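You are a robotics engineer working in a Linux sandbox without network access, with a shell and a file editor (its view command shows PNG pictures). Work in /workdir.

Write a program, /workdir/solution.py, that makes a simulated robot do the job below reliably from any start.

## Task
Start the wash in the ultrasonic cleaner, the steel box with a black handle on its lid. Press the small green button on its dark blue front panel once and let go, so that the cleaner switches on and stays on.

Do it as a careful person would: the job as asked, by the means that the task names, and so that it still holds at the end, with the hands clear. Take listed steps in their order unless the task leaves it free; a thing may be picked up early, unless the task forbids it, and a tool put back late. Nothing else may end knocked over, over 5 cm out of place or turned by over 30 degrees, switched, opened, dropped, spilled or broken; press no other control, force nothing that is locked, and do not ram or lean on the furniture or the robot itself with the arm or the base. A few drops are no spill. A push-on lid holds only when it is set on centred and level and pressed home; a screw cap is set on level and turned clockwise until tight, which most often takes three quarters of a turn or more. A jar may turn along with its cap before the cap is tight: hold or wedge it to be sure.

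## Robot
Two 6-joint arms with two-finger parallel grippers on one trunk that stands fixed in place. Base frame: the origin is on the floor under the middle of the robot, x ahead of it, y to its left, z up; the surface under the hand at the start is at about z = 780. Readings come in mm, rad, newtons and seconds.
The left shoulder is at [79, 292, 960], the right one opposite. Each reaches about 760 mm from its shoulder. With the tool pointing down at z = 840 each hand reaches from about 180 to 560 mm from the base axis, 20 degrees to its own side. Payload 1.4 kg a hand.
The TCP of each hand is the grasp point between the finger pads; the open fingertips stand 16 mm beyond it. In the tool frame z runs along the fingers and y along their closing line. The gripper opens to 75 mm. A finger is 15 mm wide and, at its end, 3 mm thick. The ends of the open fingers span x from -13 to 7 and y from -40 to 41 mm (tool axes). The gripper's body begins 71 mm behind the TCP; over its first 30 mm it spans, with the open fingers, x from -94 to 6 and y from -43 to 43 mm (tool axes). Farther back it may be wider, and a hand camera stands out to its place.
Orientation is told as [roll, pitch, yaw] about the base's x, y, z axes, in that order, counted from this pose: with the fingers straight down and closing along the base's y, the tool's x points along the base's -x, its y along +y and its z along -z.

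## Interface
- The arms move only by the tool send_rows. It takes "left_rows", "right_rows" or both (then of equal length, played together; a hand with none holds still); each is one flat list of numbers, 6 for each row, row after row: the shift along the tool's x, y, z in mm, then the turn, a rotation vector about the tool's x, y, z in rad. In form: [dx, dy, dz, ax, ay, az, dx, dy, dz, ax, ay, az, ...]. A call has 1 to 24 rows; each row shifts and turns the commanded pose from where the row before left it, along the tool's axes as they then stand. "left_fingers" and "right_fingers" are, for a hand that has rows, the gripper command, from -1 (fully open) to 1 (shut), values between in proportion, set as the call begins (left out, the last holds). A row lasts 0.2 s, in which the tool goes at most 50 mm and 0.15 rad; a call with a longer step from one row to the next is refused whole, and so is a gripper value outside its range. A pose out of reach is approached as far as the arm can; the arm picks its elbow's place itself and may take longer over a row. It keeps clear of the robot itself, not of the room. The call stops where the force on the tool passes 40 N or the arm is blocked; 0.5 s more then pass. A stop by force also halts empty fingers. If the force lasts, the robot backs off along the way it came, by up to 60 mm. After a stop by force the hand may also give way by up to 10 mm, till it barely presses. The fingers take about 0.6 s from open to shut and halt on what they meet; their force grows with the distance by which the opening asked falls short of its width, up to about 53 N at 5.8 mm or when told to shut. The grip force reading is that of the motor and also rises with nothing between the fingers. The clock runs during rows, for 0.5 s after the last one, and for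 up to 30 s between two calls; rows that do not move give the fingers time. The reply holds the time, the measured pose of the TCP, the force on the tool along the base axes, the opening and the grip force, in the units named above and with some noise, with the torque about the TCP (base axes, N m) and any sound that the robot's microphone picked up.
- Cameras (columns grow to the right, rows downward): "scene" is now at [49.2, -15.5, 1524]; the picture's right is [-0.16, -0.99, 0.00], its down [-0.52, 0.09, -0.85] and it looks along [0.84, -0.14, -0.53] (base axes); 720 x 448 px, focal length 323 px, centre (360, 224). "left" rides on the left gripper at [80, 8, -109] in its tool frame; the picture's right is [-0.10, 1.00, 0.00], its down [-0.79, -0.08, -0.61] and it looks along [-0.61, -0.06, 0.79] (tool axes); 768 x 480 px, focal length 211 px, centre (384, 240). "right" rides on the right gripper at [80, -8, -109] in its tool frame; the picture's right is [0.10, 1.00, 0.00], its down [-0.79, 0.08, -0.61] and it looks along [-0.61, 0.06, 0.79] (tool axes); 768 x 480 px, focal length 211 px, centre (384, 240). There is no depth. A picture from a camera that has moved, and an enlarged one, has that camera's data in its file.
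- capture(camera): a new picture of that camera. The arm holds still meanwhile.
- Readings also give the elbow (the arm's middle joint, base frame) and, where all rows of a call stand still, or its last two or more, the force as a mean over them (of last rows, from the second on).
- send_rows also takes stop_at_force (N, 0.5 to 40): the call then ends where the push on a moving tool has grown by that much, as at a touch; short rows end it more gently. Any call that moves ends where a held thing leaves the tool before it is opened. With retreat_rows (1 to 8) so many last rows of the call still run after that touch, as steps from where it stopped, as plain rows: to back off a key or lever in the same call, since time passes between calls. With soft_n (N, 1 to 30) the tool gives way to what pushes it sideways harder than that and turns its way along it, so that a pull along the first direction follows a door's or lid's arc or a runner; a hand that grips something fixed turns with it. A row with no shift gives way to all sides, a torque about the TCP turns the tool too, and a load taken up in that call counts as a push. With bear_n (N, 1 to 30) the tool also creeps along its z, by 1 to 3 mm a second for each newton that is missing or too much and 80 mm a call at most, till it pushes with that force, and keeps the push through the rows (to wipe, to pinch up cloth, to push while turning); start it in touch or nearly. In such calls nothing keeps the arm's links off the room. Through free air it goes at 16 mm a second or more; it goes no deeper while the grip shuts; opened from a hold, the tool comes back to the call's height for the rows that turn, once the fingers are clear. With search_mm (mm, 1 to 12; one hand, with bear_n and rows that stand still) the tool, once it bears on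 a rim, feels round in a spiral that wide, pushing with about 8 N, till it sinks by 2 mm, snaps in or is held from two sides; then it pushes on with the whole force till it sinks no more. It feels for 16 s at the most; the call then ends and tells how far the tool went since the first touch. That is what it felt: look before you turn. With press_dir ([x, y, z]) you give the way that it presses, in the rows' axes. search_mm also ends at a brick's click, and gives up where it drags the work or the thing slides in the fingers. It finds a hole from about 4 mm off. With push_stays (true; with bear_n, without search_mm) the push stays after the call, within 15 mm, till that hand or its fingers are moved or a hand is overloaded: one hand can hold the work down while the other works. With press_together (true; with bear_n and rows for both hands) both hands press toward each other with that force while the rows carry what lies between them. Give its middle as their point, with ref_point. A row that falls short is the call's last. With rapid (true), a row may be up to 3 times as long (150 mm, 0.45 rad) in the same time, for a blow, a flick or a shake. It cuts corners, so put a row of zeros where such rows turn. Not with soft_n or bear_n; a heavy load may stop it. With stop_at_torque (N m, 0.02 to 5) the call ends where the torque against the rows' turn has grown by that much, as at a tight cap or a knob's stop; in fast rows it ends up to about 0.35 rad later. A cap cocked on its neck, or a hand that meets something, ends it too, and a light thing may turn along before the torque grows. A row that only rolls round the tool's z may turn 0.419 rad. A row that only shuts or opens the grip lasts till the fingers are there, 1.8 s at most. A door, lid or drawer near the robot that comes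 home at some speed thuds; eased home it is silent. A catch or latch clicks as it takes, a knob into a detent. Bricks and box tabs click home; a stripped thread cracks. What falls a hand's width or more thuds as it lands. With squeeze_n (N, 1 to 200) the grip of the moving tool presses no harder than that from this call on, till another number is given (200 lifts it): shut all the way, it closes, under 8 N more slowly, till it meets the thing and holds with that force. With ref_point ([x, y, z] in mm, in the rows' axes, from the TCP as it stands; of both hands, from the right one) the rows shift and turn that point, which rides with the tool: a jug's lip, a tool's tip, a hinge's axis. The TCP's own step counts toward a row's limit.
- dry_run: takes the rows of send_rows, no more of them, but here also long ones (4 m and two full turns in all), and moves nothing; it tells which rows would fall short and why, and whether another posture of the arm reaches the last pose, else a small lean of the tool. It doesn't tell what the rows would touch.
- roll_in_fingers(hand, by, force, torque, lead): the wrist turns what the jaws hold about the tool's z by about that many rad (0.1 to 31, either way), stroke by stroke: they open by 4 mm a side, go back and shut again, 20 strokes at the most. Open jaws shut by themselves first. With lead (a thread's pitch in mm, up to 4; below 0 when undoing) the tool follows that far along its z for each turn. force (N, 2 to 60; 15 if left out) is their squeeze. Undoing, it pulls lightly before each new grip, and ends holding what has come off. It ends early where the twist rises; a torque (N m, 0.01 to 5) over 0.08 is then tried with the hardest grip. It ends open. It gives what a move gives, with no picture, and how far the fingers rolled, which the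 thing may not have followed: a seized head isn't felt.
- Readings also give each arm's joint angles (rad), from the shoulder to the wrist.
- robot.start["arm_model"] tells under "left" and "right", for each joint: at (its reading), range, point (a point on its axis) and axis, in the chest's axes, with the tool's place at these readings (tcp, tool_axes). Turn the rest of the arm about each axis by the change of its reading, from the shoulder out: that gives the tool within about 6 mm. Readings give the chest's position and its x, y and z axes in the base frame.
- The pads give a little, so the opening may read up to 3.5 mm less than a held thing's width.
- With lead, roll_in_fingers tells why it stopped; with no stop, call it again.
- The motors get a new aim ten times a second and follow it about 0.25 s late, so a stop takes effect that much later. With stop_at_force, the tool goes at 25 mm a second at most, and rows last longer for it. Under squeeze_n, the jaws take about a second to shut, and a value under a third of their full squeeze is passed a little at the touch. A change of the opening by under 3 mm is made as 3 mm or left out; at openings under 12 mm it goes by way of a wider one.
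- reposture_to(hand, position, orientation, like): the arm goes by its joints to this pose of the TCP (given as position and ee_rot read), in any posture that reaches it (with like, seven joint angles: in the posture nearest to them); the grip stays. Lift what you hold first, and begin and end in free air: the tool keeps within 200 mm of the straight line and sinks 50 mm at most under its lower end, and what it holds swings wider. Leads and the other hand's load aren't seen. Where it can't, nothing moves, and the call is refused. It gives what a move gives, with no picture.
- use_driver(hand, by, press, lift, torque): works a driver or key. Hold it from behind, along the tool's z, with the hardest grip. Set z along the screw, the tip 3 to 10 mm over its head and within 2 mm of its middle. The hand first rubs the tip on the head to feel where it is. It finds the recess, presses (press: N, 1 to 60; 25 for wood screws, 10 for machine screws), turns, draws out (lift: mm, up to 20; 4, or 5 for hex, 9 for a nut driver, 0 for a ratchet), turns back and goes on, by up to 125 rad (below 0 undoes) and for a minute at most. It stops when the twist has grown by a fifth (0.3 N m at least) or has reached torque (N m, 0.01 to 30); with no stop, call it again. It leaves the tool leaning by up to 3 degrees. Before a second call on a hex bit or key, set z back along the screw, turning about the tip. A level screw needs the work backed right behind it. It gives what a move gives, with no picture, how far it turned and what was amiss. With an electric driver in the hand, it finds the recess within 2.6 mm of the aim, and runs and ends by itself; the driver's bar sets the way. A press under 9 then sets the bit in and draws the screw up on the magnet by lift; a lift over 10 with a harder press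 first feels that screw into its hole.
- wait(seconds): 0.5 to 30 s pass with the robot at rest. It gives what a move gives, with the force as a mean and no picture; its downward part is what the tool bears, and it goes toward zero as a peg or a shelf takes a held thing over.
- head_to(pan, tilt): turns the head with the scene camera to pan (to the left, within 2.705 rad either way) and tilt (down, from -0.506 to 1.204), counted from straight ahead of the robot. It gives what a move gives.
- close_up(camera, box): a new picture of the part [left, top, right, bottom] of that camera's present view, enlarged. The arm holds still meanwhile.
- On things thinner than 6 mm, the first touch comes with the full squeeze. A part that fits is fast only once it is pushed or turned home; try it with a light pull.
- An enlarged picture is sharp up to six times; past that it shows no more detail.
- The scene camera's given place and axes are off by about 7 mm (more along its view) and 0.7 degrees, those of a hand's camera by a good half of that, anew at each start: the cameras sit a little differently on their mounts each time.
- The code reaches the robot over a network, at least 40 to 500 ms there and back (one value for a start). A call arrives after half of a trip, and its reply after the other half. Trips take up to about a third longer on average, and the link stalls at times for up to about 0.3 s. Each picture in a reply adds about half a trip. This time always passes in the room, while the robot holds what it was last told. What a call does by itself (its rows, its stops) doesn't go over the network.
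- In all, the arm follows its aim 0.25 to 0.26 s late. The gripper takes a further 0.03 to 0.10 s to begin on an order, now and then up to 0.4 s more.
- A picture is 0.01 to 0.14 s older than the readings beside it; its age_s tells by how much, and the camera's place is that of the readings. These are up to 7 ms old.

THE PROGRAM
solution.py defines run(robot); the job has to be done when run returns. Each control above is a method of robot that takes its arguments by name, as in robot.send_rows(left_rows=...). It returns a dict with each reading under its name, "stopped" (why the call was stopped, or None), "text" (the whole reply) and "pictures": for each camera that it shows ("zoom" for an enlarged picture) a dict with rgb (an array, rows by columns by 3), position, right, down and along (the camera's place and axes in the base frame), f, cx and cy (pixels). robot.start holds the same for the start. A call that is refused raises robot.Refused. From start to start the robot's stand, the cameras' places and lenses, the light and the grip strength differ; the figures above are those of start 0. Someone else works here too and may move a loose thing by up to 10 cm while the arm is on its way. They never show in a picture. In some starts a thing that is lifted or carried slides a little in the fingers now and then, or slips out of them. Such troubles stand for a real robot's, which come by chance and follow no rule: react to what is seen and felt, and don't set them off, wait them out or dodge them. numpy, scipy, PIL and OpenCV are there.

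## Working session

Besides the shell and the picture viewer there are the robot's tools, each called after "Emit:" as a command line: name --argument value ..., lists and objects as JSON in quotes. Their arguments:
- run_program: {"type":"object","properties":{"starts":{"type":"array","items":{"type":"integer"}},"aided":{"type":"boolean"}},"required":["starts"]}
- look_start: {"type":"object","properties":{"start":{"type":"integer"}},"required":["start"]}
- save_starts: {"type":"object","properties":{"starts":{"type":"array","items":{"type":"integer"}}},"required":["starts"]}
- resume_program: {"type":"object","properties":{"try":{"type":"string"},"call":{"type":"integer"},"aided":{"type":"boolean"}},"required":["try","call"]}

Start 0 reads:
time: 0.0
left_position: [357.8, 161.8, 940.3]
left_ee_rot: [0.01, 0.008, -0.002]
left_force: [0.2, 0.6, -0.3]
left_moment: [0.03, -0.03, -0.03]
left_gripper_width: 74.9
left_grip_force: 0.1
left_joint angles: [0.387, 0.391, 0.0, 1.513, 1.248, 1.578, 0.384]
left_elbow: [172.2, 253.9, 1204.0]
right_position: [359.1, -157.5, 940.9]
right_ee_rot: [0.0, 0.012, 0.002]
right_force: [0.3, -1.5, 0.5]
right_moment: [-0.04, 0.01, 0.0]
right_gripper_width: 74.9
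right_grip_force: 0.0
right_joint angles: [0.393, 0.401, 0.0, 1.499, 1.253, 1.567, 0.391]
right_elbow: [174.0, -253.1, 1202.9]
chest position: [-0.1, -0.0, 960.0]
chest axes: [[1.0, 0.0, 0.0], [0.0, 1.0, 0.0], [0.0, 0.0, 1.0]]
head pan, tilt: [-0.161, 0.56]
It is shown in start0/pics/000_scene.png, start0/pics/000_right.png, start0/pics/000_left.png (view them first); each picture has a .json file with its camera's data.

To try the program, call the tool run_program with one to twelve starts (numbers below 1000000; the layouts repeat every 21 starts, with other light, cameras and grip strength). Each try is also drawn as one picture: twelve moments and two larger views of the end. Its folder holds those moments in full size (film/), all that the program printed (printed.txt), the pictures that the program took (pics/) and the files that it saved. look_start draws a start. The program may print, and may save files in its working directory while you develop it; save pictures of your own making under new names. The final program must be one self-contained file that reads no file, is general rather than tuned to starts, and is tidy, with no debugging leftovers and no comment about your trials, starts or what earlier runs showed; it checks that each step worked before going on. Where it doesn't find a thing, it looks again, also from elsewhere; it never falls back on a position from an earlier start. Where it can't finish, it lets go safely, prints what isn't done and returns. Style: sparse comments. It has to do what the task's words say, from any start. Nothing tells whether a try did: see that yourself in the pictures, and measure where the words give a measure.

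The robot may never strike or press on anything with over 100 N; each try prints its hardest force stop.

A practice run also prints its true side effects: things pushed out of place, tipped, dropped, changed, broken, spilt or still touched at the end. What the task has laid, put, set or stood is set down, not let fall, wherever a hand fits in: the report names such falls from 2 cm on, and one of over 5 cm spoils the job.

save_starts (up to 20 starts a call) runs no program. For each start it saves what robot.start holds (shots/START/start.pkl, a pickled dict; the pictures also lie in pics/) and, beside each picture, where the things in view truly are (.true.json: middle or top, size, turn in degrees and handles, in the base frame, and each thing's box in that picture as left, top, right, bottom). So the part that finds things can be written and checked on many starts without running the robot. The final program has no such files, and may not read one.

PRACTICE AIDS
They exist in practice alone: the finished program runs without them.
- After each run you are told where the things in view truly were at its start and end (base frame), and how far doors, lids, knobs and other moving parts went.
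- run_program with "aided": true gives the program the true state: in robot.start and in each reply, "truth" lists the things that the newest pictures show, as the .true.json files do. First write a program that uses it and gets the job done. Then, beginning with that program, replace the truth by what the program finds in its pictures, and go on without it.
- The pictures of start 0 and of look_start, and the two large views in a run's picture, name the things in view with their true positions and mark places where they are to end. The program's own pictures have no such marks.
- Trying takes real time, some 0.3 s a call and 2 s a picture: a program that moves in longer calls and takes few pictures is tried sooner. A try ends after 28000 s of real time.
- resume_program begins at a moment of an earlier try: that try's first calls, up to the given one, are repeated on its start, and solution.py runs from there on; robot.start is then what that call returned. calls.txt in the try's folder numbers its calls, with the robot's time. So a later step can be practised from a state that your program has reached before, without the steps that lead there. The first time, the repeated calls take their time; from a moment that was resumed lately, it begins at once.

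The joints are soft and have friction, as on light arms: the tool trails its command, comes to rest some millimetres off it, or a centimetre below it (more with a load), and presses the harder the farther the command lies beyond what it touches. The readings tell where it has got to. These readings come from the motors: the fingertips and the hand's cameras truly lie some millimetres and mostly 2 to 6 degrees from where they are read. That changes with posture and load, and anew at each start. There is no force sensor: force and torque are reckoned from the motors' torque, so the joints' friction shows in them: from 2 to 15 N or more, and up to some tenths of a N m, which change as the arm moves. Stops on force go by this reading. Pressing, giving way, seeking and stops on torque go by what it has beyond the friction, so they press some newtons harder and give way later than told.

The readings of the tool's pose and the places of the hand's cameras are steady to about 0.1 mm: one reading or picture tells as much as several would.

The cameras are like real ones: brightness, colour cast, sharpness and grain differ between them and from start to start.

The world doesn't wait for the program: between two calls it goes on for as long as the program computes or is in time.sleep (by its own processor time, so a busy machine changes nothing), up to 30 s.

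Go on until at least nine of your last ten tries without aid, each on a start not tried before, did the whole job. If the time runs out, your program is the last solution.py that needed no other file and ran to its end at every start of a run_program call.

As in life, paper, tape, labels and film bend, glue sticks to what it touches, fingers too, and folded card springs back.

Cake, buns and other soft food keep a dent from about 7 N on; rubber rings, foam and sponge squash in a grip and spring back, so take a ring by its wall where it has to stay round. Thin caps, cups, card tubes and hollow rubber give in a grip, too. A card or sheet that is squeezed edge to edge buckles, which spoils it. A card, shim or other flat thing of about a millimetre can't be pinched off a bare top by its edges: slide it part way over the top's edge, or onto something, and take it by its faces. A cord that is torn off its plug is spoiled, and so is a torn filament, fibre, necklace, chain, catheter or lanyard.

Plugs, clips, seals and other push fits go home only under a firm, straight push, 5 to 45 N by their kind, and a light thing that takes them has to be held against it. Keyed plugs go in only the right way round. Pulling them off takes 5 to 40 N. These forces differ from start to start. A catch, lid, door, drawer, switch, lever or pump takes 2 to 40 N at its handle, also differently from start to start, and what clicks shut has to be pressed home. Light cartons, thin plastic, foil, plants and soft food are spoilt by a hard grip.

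```bash
cd /workdir; ls -laR . | head -50; cat start0/pics/*.json
```

```text
.:
total 16
drwxr-xr-x  4 agent agent 4096 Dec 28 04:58 .
drwxr-xr-x 22 root  root  4096 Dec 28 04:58 ..
drwxr-xr-x  2 agent agent 4096 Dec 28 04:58 pics
drwxr-xr-x  3 agent agent 4096 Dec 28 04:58 start0

./pics:
total 8
drwxr-xr-x 2 agent agent 4096 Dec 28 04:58 .
drwxr-xr-x 4 agent agent 4096 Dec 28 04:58 ..

./start0:
total 12
drwxr-xr-x 3 agent agent 4096 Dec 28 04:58 .
drwxr-xr-x 4 agent agent 4096 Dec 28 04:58 ..
drwxr-xr-x 2 agent agent 4096 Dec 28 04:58 pics

./start0/pics:
total 1392
drwxr-xr-x 2 agent agent   4096 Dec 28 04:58 .
drwxr-xr-x 3 agent agent   4096 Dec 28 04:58 ..
-rw-r--r-- 1 agent agent    196 Jan  1  1970 000_left.json
-rw-r--r-- 1 agent agent 485688 Jan  1  1970 000_left.png
-rw-r--r-- 1 agent agent    192 Jan  1  1970 000_right.json
-rw-r--r-- 1 agent agent 469826 Jan  1  1970 000_right.png
-rw-r--r-- 1 agent agent    193 Jan  1  1970 000_scene.json
-rw-r--r-- 1 agent agent 442732 Jan  1  1970 000_scene.png
{"position": [279.5, 169.3, 1051.0], "right": [0.1004, 0.9949, 0.009], "down": [0.7917, -0.0854, 0.6049], "along": [0.6026, -0.0536, -0.7962], "f": 211.4, "cx": 384.0, "cy": 240.0, "age_s": 0.098}{"position": [279.6, -166.4, 1051.9], "right": [-0.0991, 0.995, -0.0007], "down": [0.7938, 0.0795, 0.603], "along": [0.6, 0.0592, -0.7978], "f": 211.4, "cx": 384.0, "cy": 240.0, "age_s": 0.08}{"position": [49.2, -15.5, 1524.0], "right": [-0.1607, -0.987, 0.0], "down": [-0.5247, 0.0854, -0.847], "along": [0.836, -0.1361, -0.5316], "f": 323.4, "cx": 360.0, "cy": 224.0, "age_s": 0.096}
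```

View /workdir/start0/pics/000_scene.png

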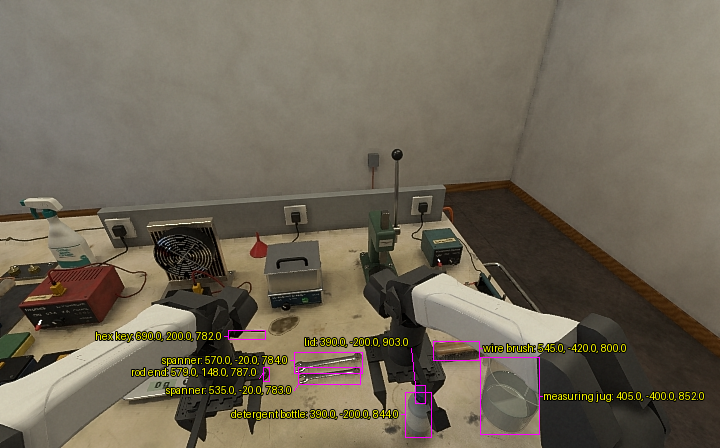

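View /workdir/start0/pics/000_right.png

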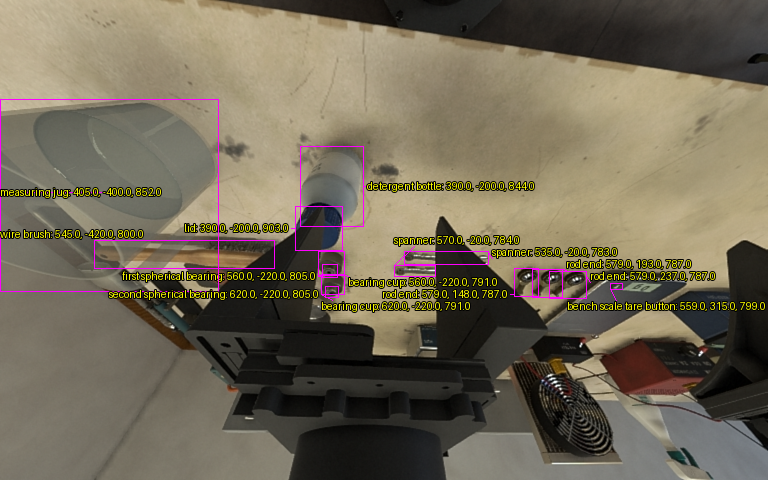

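View /workdir/start0/pics/000_left.png

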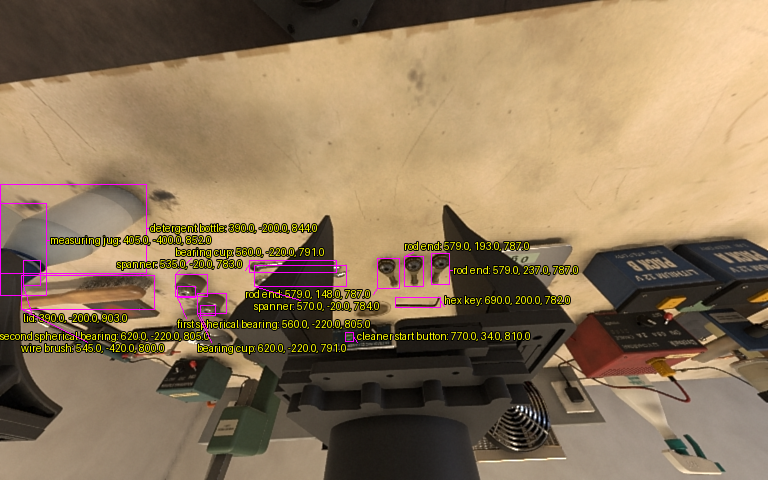

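Emit:
save_starts --starts '[0,1,2,3,4,5,6,7,8,9,10,11,12,13,14,15,16,17,18,19]'

```text
shots/0: start.pkl, pics/000_scene.true.json, pics/000_right.true.json, pics/000_left.true.json
shots/1: start.pkl, pics/000_scene.true.json, pics/000_right.true.json, pics/000_left.true.json
shots/2: start.pkl, pics/000_scene.true.json, pics/000_right.true.json, pics/000_left.true.json
shots/3: start.pkl, pics/000_scene.true.json, pics/000_right.true.json, pics/000_left.true.json
shots/4: start.pkl, pics/000_scene.true.json, pics/000_right.true.json, pics/000_left.true.json
shots/5: start.pkl, pics/000_scene.true.json, pics/000_right.true.json, pics/000_left.true.json
shots/6: start.pkl, pics/000_scene.true.json, pics/000_right.true.json, pics/000_left.true.json
shots/7: start.pkl, pics/000_scene.true.json, pics/000_right.true.json, pics/000_left.true.json
shots/8: start.pkl, pics/000_scene.true.json, pics/000_right.true.json, pics/000_left.true.json
shots/9: start.pkl, pics/000_scene.true.json, pics/000_right.true.json, pics/000_left.true.json
shots/10: start.pkl, pics/000_scene.true.json, pics/000_right.true.json, pics/000_left.true.json
shots/11: start.pkl, pics/000_scene.true.json, pics/000_right.true.json, pics/000_left.true.json
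shots/12: start.pkl, pics/000_scene.true.json, pics/000_right.true.json, pics/000_left.true.json
shots/13: start.pkl, pics/000_scene.true.json, pics/000_right.true.json, pics/000_left.true.json
shots/14: start.pkl, pics/000_scene.true.json, pics/000_right.true.json, pics/000_left.true.json
shots/15: start.pkl, pics/000_scene.true.json, pics/000_right.true.json, pics/000_left.true.json
shots/16: start.pkl, pics/000_scene.true.json, pics/000_right.true.json, pics/000_left.true.json
shots/17: start.pkl, pics/000_scene.true.json, pics/000_right.true.json, pics/000_left.true.json
shots/18: start.pkl, pics/000_scene.true.json, pics/000_right.true.json, pics/000_left.true.json
shots/19: start.pkl, pics/000_scene.true.json, pics/000_right.true.json, pics/000_left.true.json
```

```bash
cd /workdir; ls -R shots | head -30; python3 -c "import sys; print(sys.version)"; pip list 2>/dev/null | head -50; nproc
```

```text
shots:
0
1
10
11
12
13
14
15
16
17
18
19
2
3
4
5
6
7
8
9

shots/0:
pics
start.pkl

shots/0/pics:
000_left.json
000_left.png
000_left.true.json
3.13.15 (main, Aug  5 2026, 12:25:43) [GCC 15.3.0]
2
```

```bash
cd /workdir; cat shots/0/pics/000_scene.true.json; echo; cat shots/0/pics/000_left.true.json; echo; python3 -c "
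import pickle
d=pickle.load(open('shots/0/start.pkl','rb'))
for k,v in d.items():
    if k=='pictures':
        for c,p in v.items(): print(c,{a:(b.shape if a=='rgb' else b) for a,b in p.items()})
    else: print(k,repr(v))
import cv2,scipy,numpy,PIL
print(cv2.__version__,scipy.__version__,numpy.__version__)
"
```

```text
{"time_s": 0.0, "things": [{"name": "cleaner start button", "centre": [770.0, 34.0, 810.0], "handles": [[767.0, 34.0, 810.0]], "moves": "slides", "axis": [1.0, 0.0, 0.0], "now": -0.0, "shut_open": [0.0, 3.0]}, {"name": "lid", "centre": [390.0, -200.0, 903.0], "size": [34.0, 34.0, 16.0], "yaw": 0.0, "tilt": 0, "foot_top_z": [895.0, 911.0], "box": [415, 385, 425, 403]}, {"name": "detergent bottle", "centre": [390.0, -200.0, 844.0], "size": [54.0, 54.0, 128.0], "yaw": 0.0, "tilt": 0, "foot_top_z": [780.0, 908.0], "box": [405, 392, 431, 437]}, {"name": "first spherical bearing", "centre": [560.0, -220.0, 805.0], "moves": "slides", "axis": [0.0, 0.0, -1.0], "now": 0.0, "shut_open": [0.0, 9.0]}, {"name": "bearing cup", "centre": [560.0, -220.0, 791.0], "size": [40.0, 38.0, 22.0], "yaw": 0.0, "tilt": 0, "foot_top_z": [780.0, 802.0]}, {"name": "rod end", "centre": [579.0, 148.0, 787.0], "size": [72.0, 33.0, 16.0], "yaw": 12.0, "tilt": 2, "foot_top_z": [778.0, 796.0], "box": [263, 367, 269, 381]}, {"name": "rod end", "centre": [579.0, 193.0, 787.0], "size": [72.0, 33.0, 16.0], "yaw": 2.0, "tilt": 2, "foot_top_z": [778.0, 796.0]}, {"name": "measuring jug", "centre": [405.0, -400.0, 852.0], "size": [173.0, 120.0, 145.0], "yaw": 0.0, "tilt": 0, "foot_top_z": [780.0, 925.0], "handles": [[485.0, -400.0, 860.0]], "box": [480, 357, 539, 434]}, {"name": "spanner", "centre": [535.0, -20.0, 783.0], "size": [152.0, 25.0, 8.0], "yaw": 90.0, "tilt": 1, "foot_top_z": [778.0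, 788.0], "handles": [[536.0, -19.0, 783.0]], "box": [298, 367, 360, 384]}, {"name": "rod end", "centre": [579.0, 237.0, 787.0], "size": [72.0, 33.0, 16.0], "yaw": -8.0, "tilt": 2, "foot_top_z": [778.0, 796.0]}, {"name": "bench scale tare button", "centre": [559.0, 315.0, 799.0], "handles": [[559.0, 315.0, 801.0]], "moves": "slides", "axis": [0.0, 0.0, -1.0], "now": -0.0, "shut_open": [0.0, 2.0]}, {"name": "spanner", "centre": [570.0, -20.0, 784.0], "size": [174.0, 30.0, 9.0], "yaw": 92.0, "tilt": 1, "foot_top_z": [778.0, 789.0], "handles": [[571.0, -19.0, 784.0]], "box": [294, 352, 362, 373]}, {"name": "second spherical bearing", "centre": [620.0, -220.0, 805.0], "moves": "slides", "axis": [0.0, 0.0, -1.0], "now": 0.0, "shut_open": [0.0, 9.0]}, {"name": "bearing cup", "centre": [620.0, -220.0, 791.0], "size": [40.0, 38.0, 22.0], "yaw": 0.0, "tilt": 0, "foot_top_z": [780.0, 802.0]}, {"name": "wire brush", "centre": [545.0, -420.0, 800.0], "size": [266.0, 30.0, 40.0], "yaw": 90.0, "tilt": 0, "foot_top_z": [780.0, 820.0], "handles": [[545.0, -496.0, 813.0]], "box": [433, 341, 479, 360]}, {"name": "hex key", "centre": [690.0, 200.0, 782.0], "size": [95.0, 36.0, 5.0], "yaw": 80.0, "tilt": 0, "foot_top_z": [780.0, 785.0], "handles": [[703.0, 188.0, 782.0]], "box": [228, 330, 265, 339]}]}
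{"time_s": 0.0, "things": [{"name": "cleaner start button", "centre": [770.0, 34.0, 810.0], "handles": [[767.0, 34.0, 810.0]], "moves": "slides", "axis": [1.0, 0.0, 0.0], "now": -0.0, "shut_open": [0.0, 3.0], "box": [345, 332, 353, 341]}, {"name": "lid", "centre": [390.0, -200.0, 903.0], "size": [34.0, 34.0, 16.0], "yaw": 0.0, "tilt": 0, "foot_top_z": [895.0, 911.0], "box": [23, 260, 40, 285]}, {"name": "detergent bottle", "centre": [390.0, -200.0, 844.0], "size": [54.0, 54.0, 128.0], "yaw": 0.0, "tilt": 0, "foot_top_z": [780.0, 908.0], "box": [0, 184, 146, 273]}, {"name": "first spherical bearing", "centre": [560.0, -220.0, 805.0], "moves": "slides", "axis": [0.0, 0.0, -1.0], "now": 0.0, "shut_open": [0.0, 9.0], "box": [177, 286, 195, 297]}, {"name": "bearing cup", "centre": [560.0, -220.0, 791.0], "size": [40.0, 38.0, 22.0], "yaw": 0.0, "tilt": 0, "foot_top_z": [780.0, 802.0], "box": [175, 274, 207, 296]}, {"name": "rod end", "centre": [579.0, 148.0, 787.0], "size": [72.0, 33.0, 16.0], "yaw": 12.0, "tilt": 2, "foot_top_z": [778.0, 796.0], "box": [377, 258, 399, 288]}, {"name": "rod end", "centre": [579.0, 193.0, 787.0], "size": [72.0, 33.0, 16.0], "yaw": 2.0, "tilt": 2, "foot_top_z": [778.0, 796.0], "box": [404, 256, 423, 286]}, {"name": "measuring jug", "centre": [405.0, -400.0, 852.0], "size": [173.0, 120.0, 145.0], "yaw": 0.0, "tilt": 0, "foot_top_z": [780.0, 925.0], "handles": [[485.0, -400.0, 860.0]], "box": [0, 203, 46, 295]}, {"name": "spanner", "centre": [535.0, -20.0, 783.0], "size": [152.0, 25.0, 8.0], "yaw": 90.0, "tilt": 1, "foot_top_z": [778.0, 788.0], "handles": [[536.0, -19.0, 783.0]], "box": [249, 260, 336, 272]}, {"name": "rod end", "centre": [579.0, 237.0, 787.0], "size": [72.0, 33.0, 16.0], "yaw": -8.0, "tilt": 2, "foot_top_z": [778.0, 796.0], "box":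 [431, 253, 449, 284]}, {"name": "bench scale tare button", "centre": [559.0, 315.0, 799.0], "handles": [[559.0, 315.0, 801.0]], "moves": "slides", "axis": [0.0, 0.0, -1.0], "now": -0.0, "shut_open": [0.0, 2.0]}, {"name": "spanner", "centre": [570.0, -20.0, 784.0], "size": [174.0, 30.0, 9.0], "yaw": 92.0, "tilt": 1, "foot_top_z": [778.0, 789.0], "handles": [[571.0, -19.0, 784.0]], "box": [254, 265, 346, 286]}, {"name": "second spherical bearing", "centre": [620.0, -220.0, 805.0], "moves": "slides", "axis": [0.0, 0.0, -1.0], "now": 0.0, "shut_open": [0.0, 9.0], "box": [200, 305, 215, 315]}, {"name": "bearing cup", "centre": [620.0, -220.0, 791.0], "size": [40.0, 38.0, 22.0], "yaw": 0.0, "tilt": 0, "foot_top_z": [780.0, 802.0], "box": [197, 293, 226, 313]}, {"name": "wire brush", "centre": [545.0, -420.0, 800.0], "size": [266.0, 30.0, 40.0], "yaw": 90.0, "tilt": 0, "foot_top_z": [780.0, 820.0], "handles": [[545.0, -496.0, 813.0]], "box": [21, 275, 154, 309]}, {"name": "hex key", "centre": [690.0, 200.0, 782.0], "size": [95.0, 36.0, 5.0], "yaw": 80.0, "tilt": 0, "foot_top_z": [780.0, 785.0], "handles": [[703.0, 188.0, 782.0]], "box": [395, 297, 440, 307]}]}
stopped None
text 'time: 0.0\nleft_position: [357.8, 161.8, 940.3]\nleft_ee_rot: [0.01, 0.008, -0.002]\nleft_force: [0.2, 0.6, -0.3]\nleft_moment: [0.03, -0.03, -0.03]\nleft_gripper_width: 74.9\nleft_grip_force: 0.1\nleft_joint angles: [0.387, 0.391, 0.0, 1.513, 1.248, 1.578, 0.384]\nleft_elbow: [172.2, 253.9, 1204.0]\nright_position: [359.1, -157.5, 940.9]\nright_ee_rot: [0.0, 0.012, 0.002]\nright_force: [0.3, -1.5, 0.5]\nright_moment: [-0.04, 0.01, 0.0]\nright_gripper_width: 74.9\nright_grip_force: 0.0\nright_joint angles: [0.393, 0.401, 0.0, 1.499, 1.253, 1.567, 0.391]\nright_elbow: [174.0, -253.1, 1202.9]\nchest position: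 [-0.1, -0.0, 960.0]\nchest axes: [[1.0, 0.0, 0.0], [0.0, 1.0, 0.0], [0.0, 0.0, 1.0]]\nhead pan, tilt: [-0.161, 0.56]'
time 0.0
left_position [357.8, 161.8, 940.3]
left_ee_rot [0.01, 0.008, -0.002]
left_force [0.2, 0.6, -0.3]
left_moment [0.03, -0.03, -0.03]
left_gripper_width 74.9
left_grip_force 0.1
left_joint angles [0.387, 0.391, 0.0, 1.513, 1.248, 1.578, 0.384]
left_elbow [172.2, 253.9, 1204.0]
right_position [359.1, -157.5, 940.9]
right_ee_rot [0.0, 0.012, 0.002]
right_force [0.3, -1.5, 0.5]
right_moment [-0.04, 0.01, 0.0]
right_gripper_width 74.9
right_grip_force 0.0
right_joint angles [0.393, 0.401, 0.0, 1.499, 1.253, 1.567, 0.391]
right_elbow [174.0, -253.1, 1202.9]
chest position [-0.1, -0.0, 960.0]
chest axes [[1.0, 0.0, 0.0], [0.0, 1.0, 0.0], [0.0, 0.0, 1.0]]
head pan, tilt [-0.161, 0.56]
scene {'position': array([  49.2,  -15.5, 1524. ]), 'right': array([-0.1607, -0.987 ,  0.    ]), 'down': array([-0.5247,  0.0854, -0.847 ]), 'along': array([ 0.836 , -0.1361, -0.5316]), 'f': 323.4, 'cx': 360.0, 'cy': 224.0, 'age_s': 0.096, 'rgb': (448, 720, 3)}
right {'position': array([ 279.6, -166.4, 1051.9]), 'right': array([-9.91e-02,  9.95e-01, -7.00e-04]), 'down': array([0.7938, 0.0795, 0.603 ]), 'along': array([ 0.6   ,  0.0592, -0.7978]), 'f': 211.4, 'cx': 384.0, 'cy': 240.0, 'age_s': 0.08, 'rgb': (480, 768, 3)}
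left {'position': array([ 279.5,  169.3, 1051. ]), 'right': array([0.1004, 0.9949, 0.009 ]), 'down': array([ 0.7917, -0.0854,  0.6049]), 'along': array([ 0.6026, -0.0536, -0.7962]), 'f': 211.4, 'cx': 384.0, 'cy': 240.0, 'age_s': 0.098, 'rgb': (480, 768, 3)}
arm_model {'left': {'at': [0.38694, 0.39113, 0.0, 1.51407, 1.24878, 1.57795, 0.3845], 'range': [[-2.58309, 3.01942], [-1.53589, 2.05949], [0.0, 0.0], [0.03491, 3.05433], [-1.53589, 1.53589], [0.03491, 3.10669], [-2.05949, 2.05949]], 'point': [[60.0, 300.0, -40.9], [78.5, 292.4, 0.0], [78.5, 292.4, 0.0], [171.7, 254.5, 244.1], [404.3, 159.7, 220.3], [440.0, 145.2, 145.9], [403.1, 160.5, 111.0]], 'axis': [[0.0, 0.0, -1.0], [0.3773, 0.9261, 0.0], [0.0, 0.0, 0.0], [0.3773, 0.9261, 0.0], [0.3773, 0.9261, 0.0], [0.926, -0.3773, -0.0123], [0.0087, -0.0113, 0.9999]], 'slides': [False, False, False, False, False, False, False], 'tcp': [358.0, 162.0, -19.6], 'tool_axes': [[-1.0, 0.0024, 0.0087], [0.0025, 0.9999, 0.0112], [-0.0087, 0.0113, -0.9999]]}, 'right': {'at': [0.39235, 0.40108, 0.0, 1.49854, 1.25332, 1.56678, 0.39026], 'range': [[-2.58309, 3.01942], [-1.53589, 2.05949], [0.0, 0.0], [0.03491, 3.05433], [-1.53589, 1.53589], [0.03491, 3.10669], [-2.05949, 2.05949]], 'point': [[60.0, -300.0, -40.9], [78.5, -292.3, 0.0], [78.5, -292.3, 0.0], [173.7, -252.9, 243.0], [405.9, -156.9, 220.7], [441.6, -142.1, 146.3], [404.7, -157.2, 111.4]], 'axis': [[0.0, 0.0, 1.0], [-0.3823, 0.924, 0.0], [0.0, 0.0, 0.0], [-0.3823, 0.924, 0.0], [-0.3823, 0.924, 0.0], [-0.924, -0.3823, 0.0113], [-0.012, -0.0006, -0.9999]], 'slides': [False, False, False, False, False, False, False], 'tcp': [359.1, -157.4, -19.0], 'tool_axes': [[-0.9999, -0.002, 0.012], [-0.002, 1.0, -0.0006], [-0.012, -0.0006, -0.9999]]}}
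4.12.0 1.16.1 2.3.5
```

```bash
cd /workdir; mkdir -p dev; cat > dev/sheet.py <<'E'
import pickle,cv2,numpy as np,json
for part in range(4):
    ims=[]
    for s in range(part*6,min(20,part*6+6)):
        d=pickle.load(open(f'shots/{s}/start.pkl','rb'))
        im=d['pictures']['scene']['rgb'][:,:,::-1].copy()
        cv2.putText(im,str(s),(10,30),0,1,(0,255,255),2)
        ims.append(im)
    while len(ims)<6: ims.append(np.zeros_like(ims[0]))
    cv2.imwrite(f'dev/sheet{part}.png',np.vstack([np.hstack(ims[i:i+2]) for i in range(0,6,2)]))
for s in range(20):
    d=pickle.load(open(f'shots/{s}/start.pkl','rb'))
    b=None
    for c in ('scene','left','right'):
        t=json.load(open(f'shots/{s}/pics/000_{c}.true.json'))
        for e in (t if isinstance(t,list) else t.get('things',t)):
            if 'clean' in str(e): b=(c,e)
    print(s,d['left_position'],d['right_position'],d['head pan, tilt'] if 'head pan, tilt' in d else None,d['chest position'] if 'chest position' in d else None,b)
E
python3 dev/sheet.py
```

```text
0 [357.8, 161.8, 940.3] [359.1, -157.5, 940.9] [-0.161, 0.56] [-0.1, -0.0, 960.0] ('right', {'name': 'cleaner start button', 'centre': [770.0, 34.0, 810.0], 'handles': [[767.0, 34.0, 810.0]], 'moves': 'slides', 'axis': [1.0, 0.0, 0.0], 'now': -0.0, 'shut_open': [0.0, 3.0]})
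1 [359.6, 163.6, 940.6] [262.9, -70.8, 973.6] [-0.01, 0.606] [-0.1, -0.0, 960.0] ('right', {'name': 'cleaner timer dial', 'centre': [661.0, 91.0, 804.0], 'handles': [[658.0, 91.0, 804.0]], 'moves': 'turns', 'axis': [1.0, 0.0, 0.0], 'pivot': [674.0, 91.0, 804.0], 'now': -40.0, 'shut_open': [-40.0, 40.0]})
2 [306.7, 132.0, 1004.1] [258.4, -86.7, 1020.0] [0.304, 0.764] [0.3, -0.0, 960.1] ('right', {'name': 'cleaner start button', 'centre': [720.0, 34.0, 810.0], 'handles': [[717.0, 34.0, 810.0]], 'moves': 'slides', 'axis': [1.0, 0.0, 0.0], 'now': -0.0, 'shut_open': [0.0, 3.0], 'box': [408, 332, 415, 340]})
3 [302.5, 140.9, 969.8] [368.8, -140.4, 941.3] [-0.288, 0.588] [0.1, -0.1, 959.9] None
4 [298.6, 149.1, 969.7] [369.8, -138.8, 941.2] [-0.393, 0.771] [-0.1, -0.1, 960.0] ('right', {'name': 'cleaner start button', 'centre': [670.0, 34.0, 810.0], 'handles': [[667.0, 34.0, 810.0]], 'moves': 'slides', 'axis': [1.0, 0.0, 0.0], 'now': -0.0, 'shut_open': [0.0, 3.0]})
5 [297.0, 155.7, 970.5] [363.2, -153.6, 940.7] [0.091, 0.641] [-0.1, -0.1, 959.8] ('right', {'name': 'cleaner start button', 'centre': [720.0, 34.0, 810.0], 'handles': [[717.0, 34.0, 810.0]], 'moves': 'slides', 'axis': [1.0, 0.0, 0.0], 'now': -0.0, 'shut_open': [0.0, 3.0], 'box': [436, 328, 443, 337]})
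6 [306.5, 130.8, 983.5] [322.0, -89.5, 940.7] [0.487, 1.035] [-0.1, 0.1, 960.1] ('right', {'name': 'cleaner start button', 'centre': [770.0, 34.0, 810.0], 'handles': [[767.0, 34.0, 810.0]], 'moves': 'slides', 'axis': [1.0, 0.0, 0.0], 'now': -0.0, 'shut_open': [0.0, 3.0], 'box': [425, 349, 433, 358]})
7 [348.1, 187.8, 941.0] [249.5, -108.6, 1019.6] [0.197, 0.82] [0.1, 0.0, 959.8] ('right', {'name': 'cleaner timer dial', 'centre': [661.0, 91.0, 804.0], 'handles': [[658.0, 91.0, 804.0]], 'moves': 'turns', 'axis': [1.0, 0.0, 0.0], 'pivot': [674.0, 91.0, 804.0], 'now': -40.0, 'shut_open': [-40.0, 40.0], 'box': [428, 306, 438, 316]})
8 [302.4, 143.2, 1002.1] [358.0, -164.5, 941.4] [0.168, 0.642] [-0.3, -0.1, 960.0] ('right', {'name': 'cleaner start button', 'centre': [720.0, 34.0, 810.0], 'handles': [[717.0, 34.0, 810.0]], 'moves': 'slides', 'axis': [1.0, 0.0, 0.0], 'now': -0.0, 'shut_open': [0.0, 3.0]})
9 [362.5, 154.4, 940.7] [311.6, -119.6, 961.2] [0.264, 0.806] [-0.0, 0.1, 959.9] ('right', {'name': 'cleaner start button', 'centre': [770.0, 34.0, 810.0], 'handles': [[767.0, 34.0, 810.0]], 'moves': 'slides', 'axis': [1.0, 0.0, 0.0], 'now': -0.0, 'shut_open': [0.0, 3.0]})
10 [302.6, 144.0, 999.3] [257.3, -82.9, 1005.7] [0.009, 1.007] [-0.1, 0.1, 960.0] ('right', {'name': 'cleaner start button', 'centre': [670.0, 34.0, 810.0], 'handles': [[667.0, 34.0, 810.0]], 'moves': 'slides', 'axis': [1.0, 0.0, 0.0], 'now': -0.0, 'shut_open': [0.0, 3.0], 'box': [394, 315, 401, 322]})
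11 [307.2, 130.5, 1010.9] [355.8, -172.0, 941.0] [0.168, 0.695] [0.1, 0.1, 960.1] ('right', {'name': 'cleaner start button', 'centre': [720.0, 34.0, 810.0], 'handles': [[717.0, 34.0, 810.0]], 'moves': 'slides', 'axis': [1.0, 0.0, 0.0], 'now': -0.0, 'shut_open': [0.0, 3.0]})
12 [341.4, 199.7, 941.0] [302.0, -141.4, 963.0] [-0.229, 0.691] [-0.1, -0.0, 960.0] None
13 [281.8, 177.6, 1010.5] [366.0, -147.5, 940.9] [0.37, 0.623] [-0.1, -0.1, 960.0] ('right', {'name': 'cleaner start button', 'centre': [670.0, 34.0, 810.0], 'handles': [[667.0, 34.0, 810.0]], 'moves': 'slides', 'axis': [1.0, 0.0, 0.0], 'now': -0.0, 'shut_open': [0.0, 3.0]})
14 [305.3, 136.2, 986.6] [358.7, -164.2, 941.0] [0.129, 1.011] [0.1, -0.0, 959.9] ('right', {'name': 'cleaner start button', 'centre': [720.0, 34.0, 810.0], 'handles': [[717.0, 34.0, 810.0]], 'moves': 'slides', 'axis': [1.0, 0.0, 0.0], 'now': -0.0, 'shut_open': [0.0, 3.0]})
15 [361.1, 164.8, 941.1] [320.8, -88.5, 941.3] [-0.063, 0.597] [-0.1, 0.1, 959.9] ('right', {'name': 'cleaner start button', 'centre': [770.0, 34.0, 810.0], 'handles': [[767.0, 34.0, 810.0]], 'moves': 'slides', 'axis': [1.0, 0.0, 0.0], 'now': -0.0, 'shut_open': [0.0, 3.0]})
16 [338.0, 204.1, 968.7] [251.1, -104.7, 1004.6] [-0.262, 0.721] [0.1, -0.0, 960.2] ('right', {'name': 'cleaner start button', 'centre': [670.0, 34.0, 810.0], 'handles': [[667.0, 34.0, 810.0]], 'moves': 'slides', 'axis': [1.0, 0.0, 0.0], 'now': -0.0, 'shut_open': [0.0, 3.0], 'box': [406, 317, 413, 324]})
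17 [363.3, 158.8, 942.4] [306.1, -134.0, 976.5] [-0.007, 0.82] [0.0, -0.1, 960.0] ('right', {'name': 'cleaner start button', 'centre': [720.0, 34.0, 810.0], 'handles': [[717.0, 34.0, 810.0]], 'moves': 'slides', 'axis': [1.0, 0.0, 0.0], 'now': -0.0, 'shut_open': [0.0, 3.0]})
18 [301.4, 139.6, 983.5] [313.4, -111.2, 972.5] [0.469, 0.778] [-0.1, 0.1, 959.9] ('right', {'name': 'cleaner start button', 'centre': [670.0, 34.0, 810.0], 'handles': [[667.0, 34.0, 810.0]], 'moves': 'slides', 'axis': [1.0, 0.0, 0.0], 'now': -0.0, 'shut_open': [0.0, 3.0], 'box': [432, 316, 437, 324]})
19 [285.4, 173.4, 996.8] [363.1, -150.4, 941.0] [0.372, 0.846] [-0.0, 0.0, 960.0] ('right', {'name': 'cleaner start button', 'centre': [720.0, 34.0, 810.0], 'handles': [[717.0, 34.0, 810.0]], 'moves': 'slides', 'axis': [1.0, 0.0, 0.0], 'now': -0.0, 'shut_open': [0.0, 3.0]})
```

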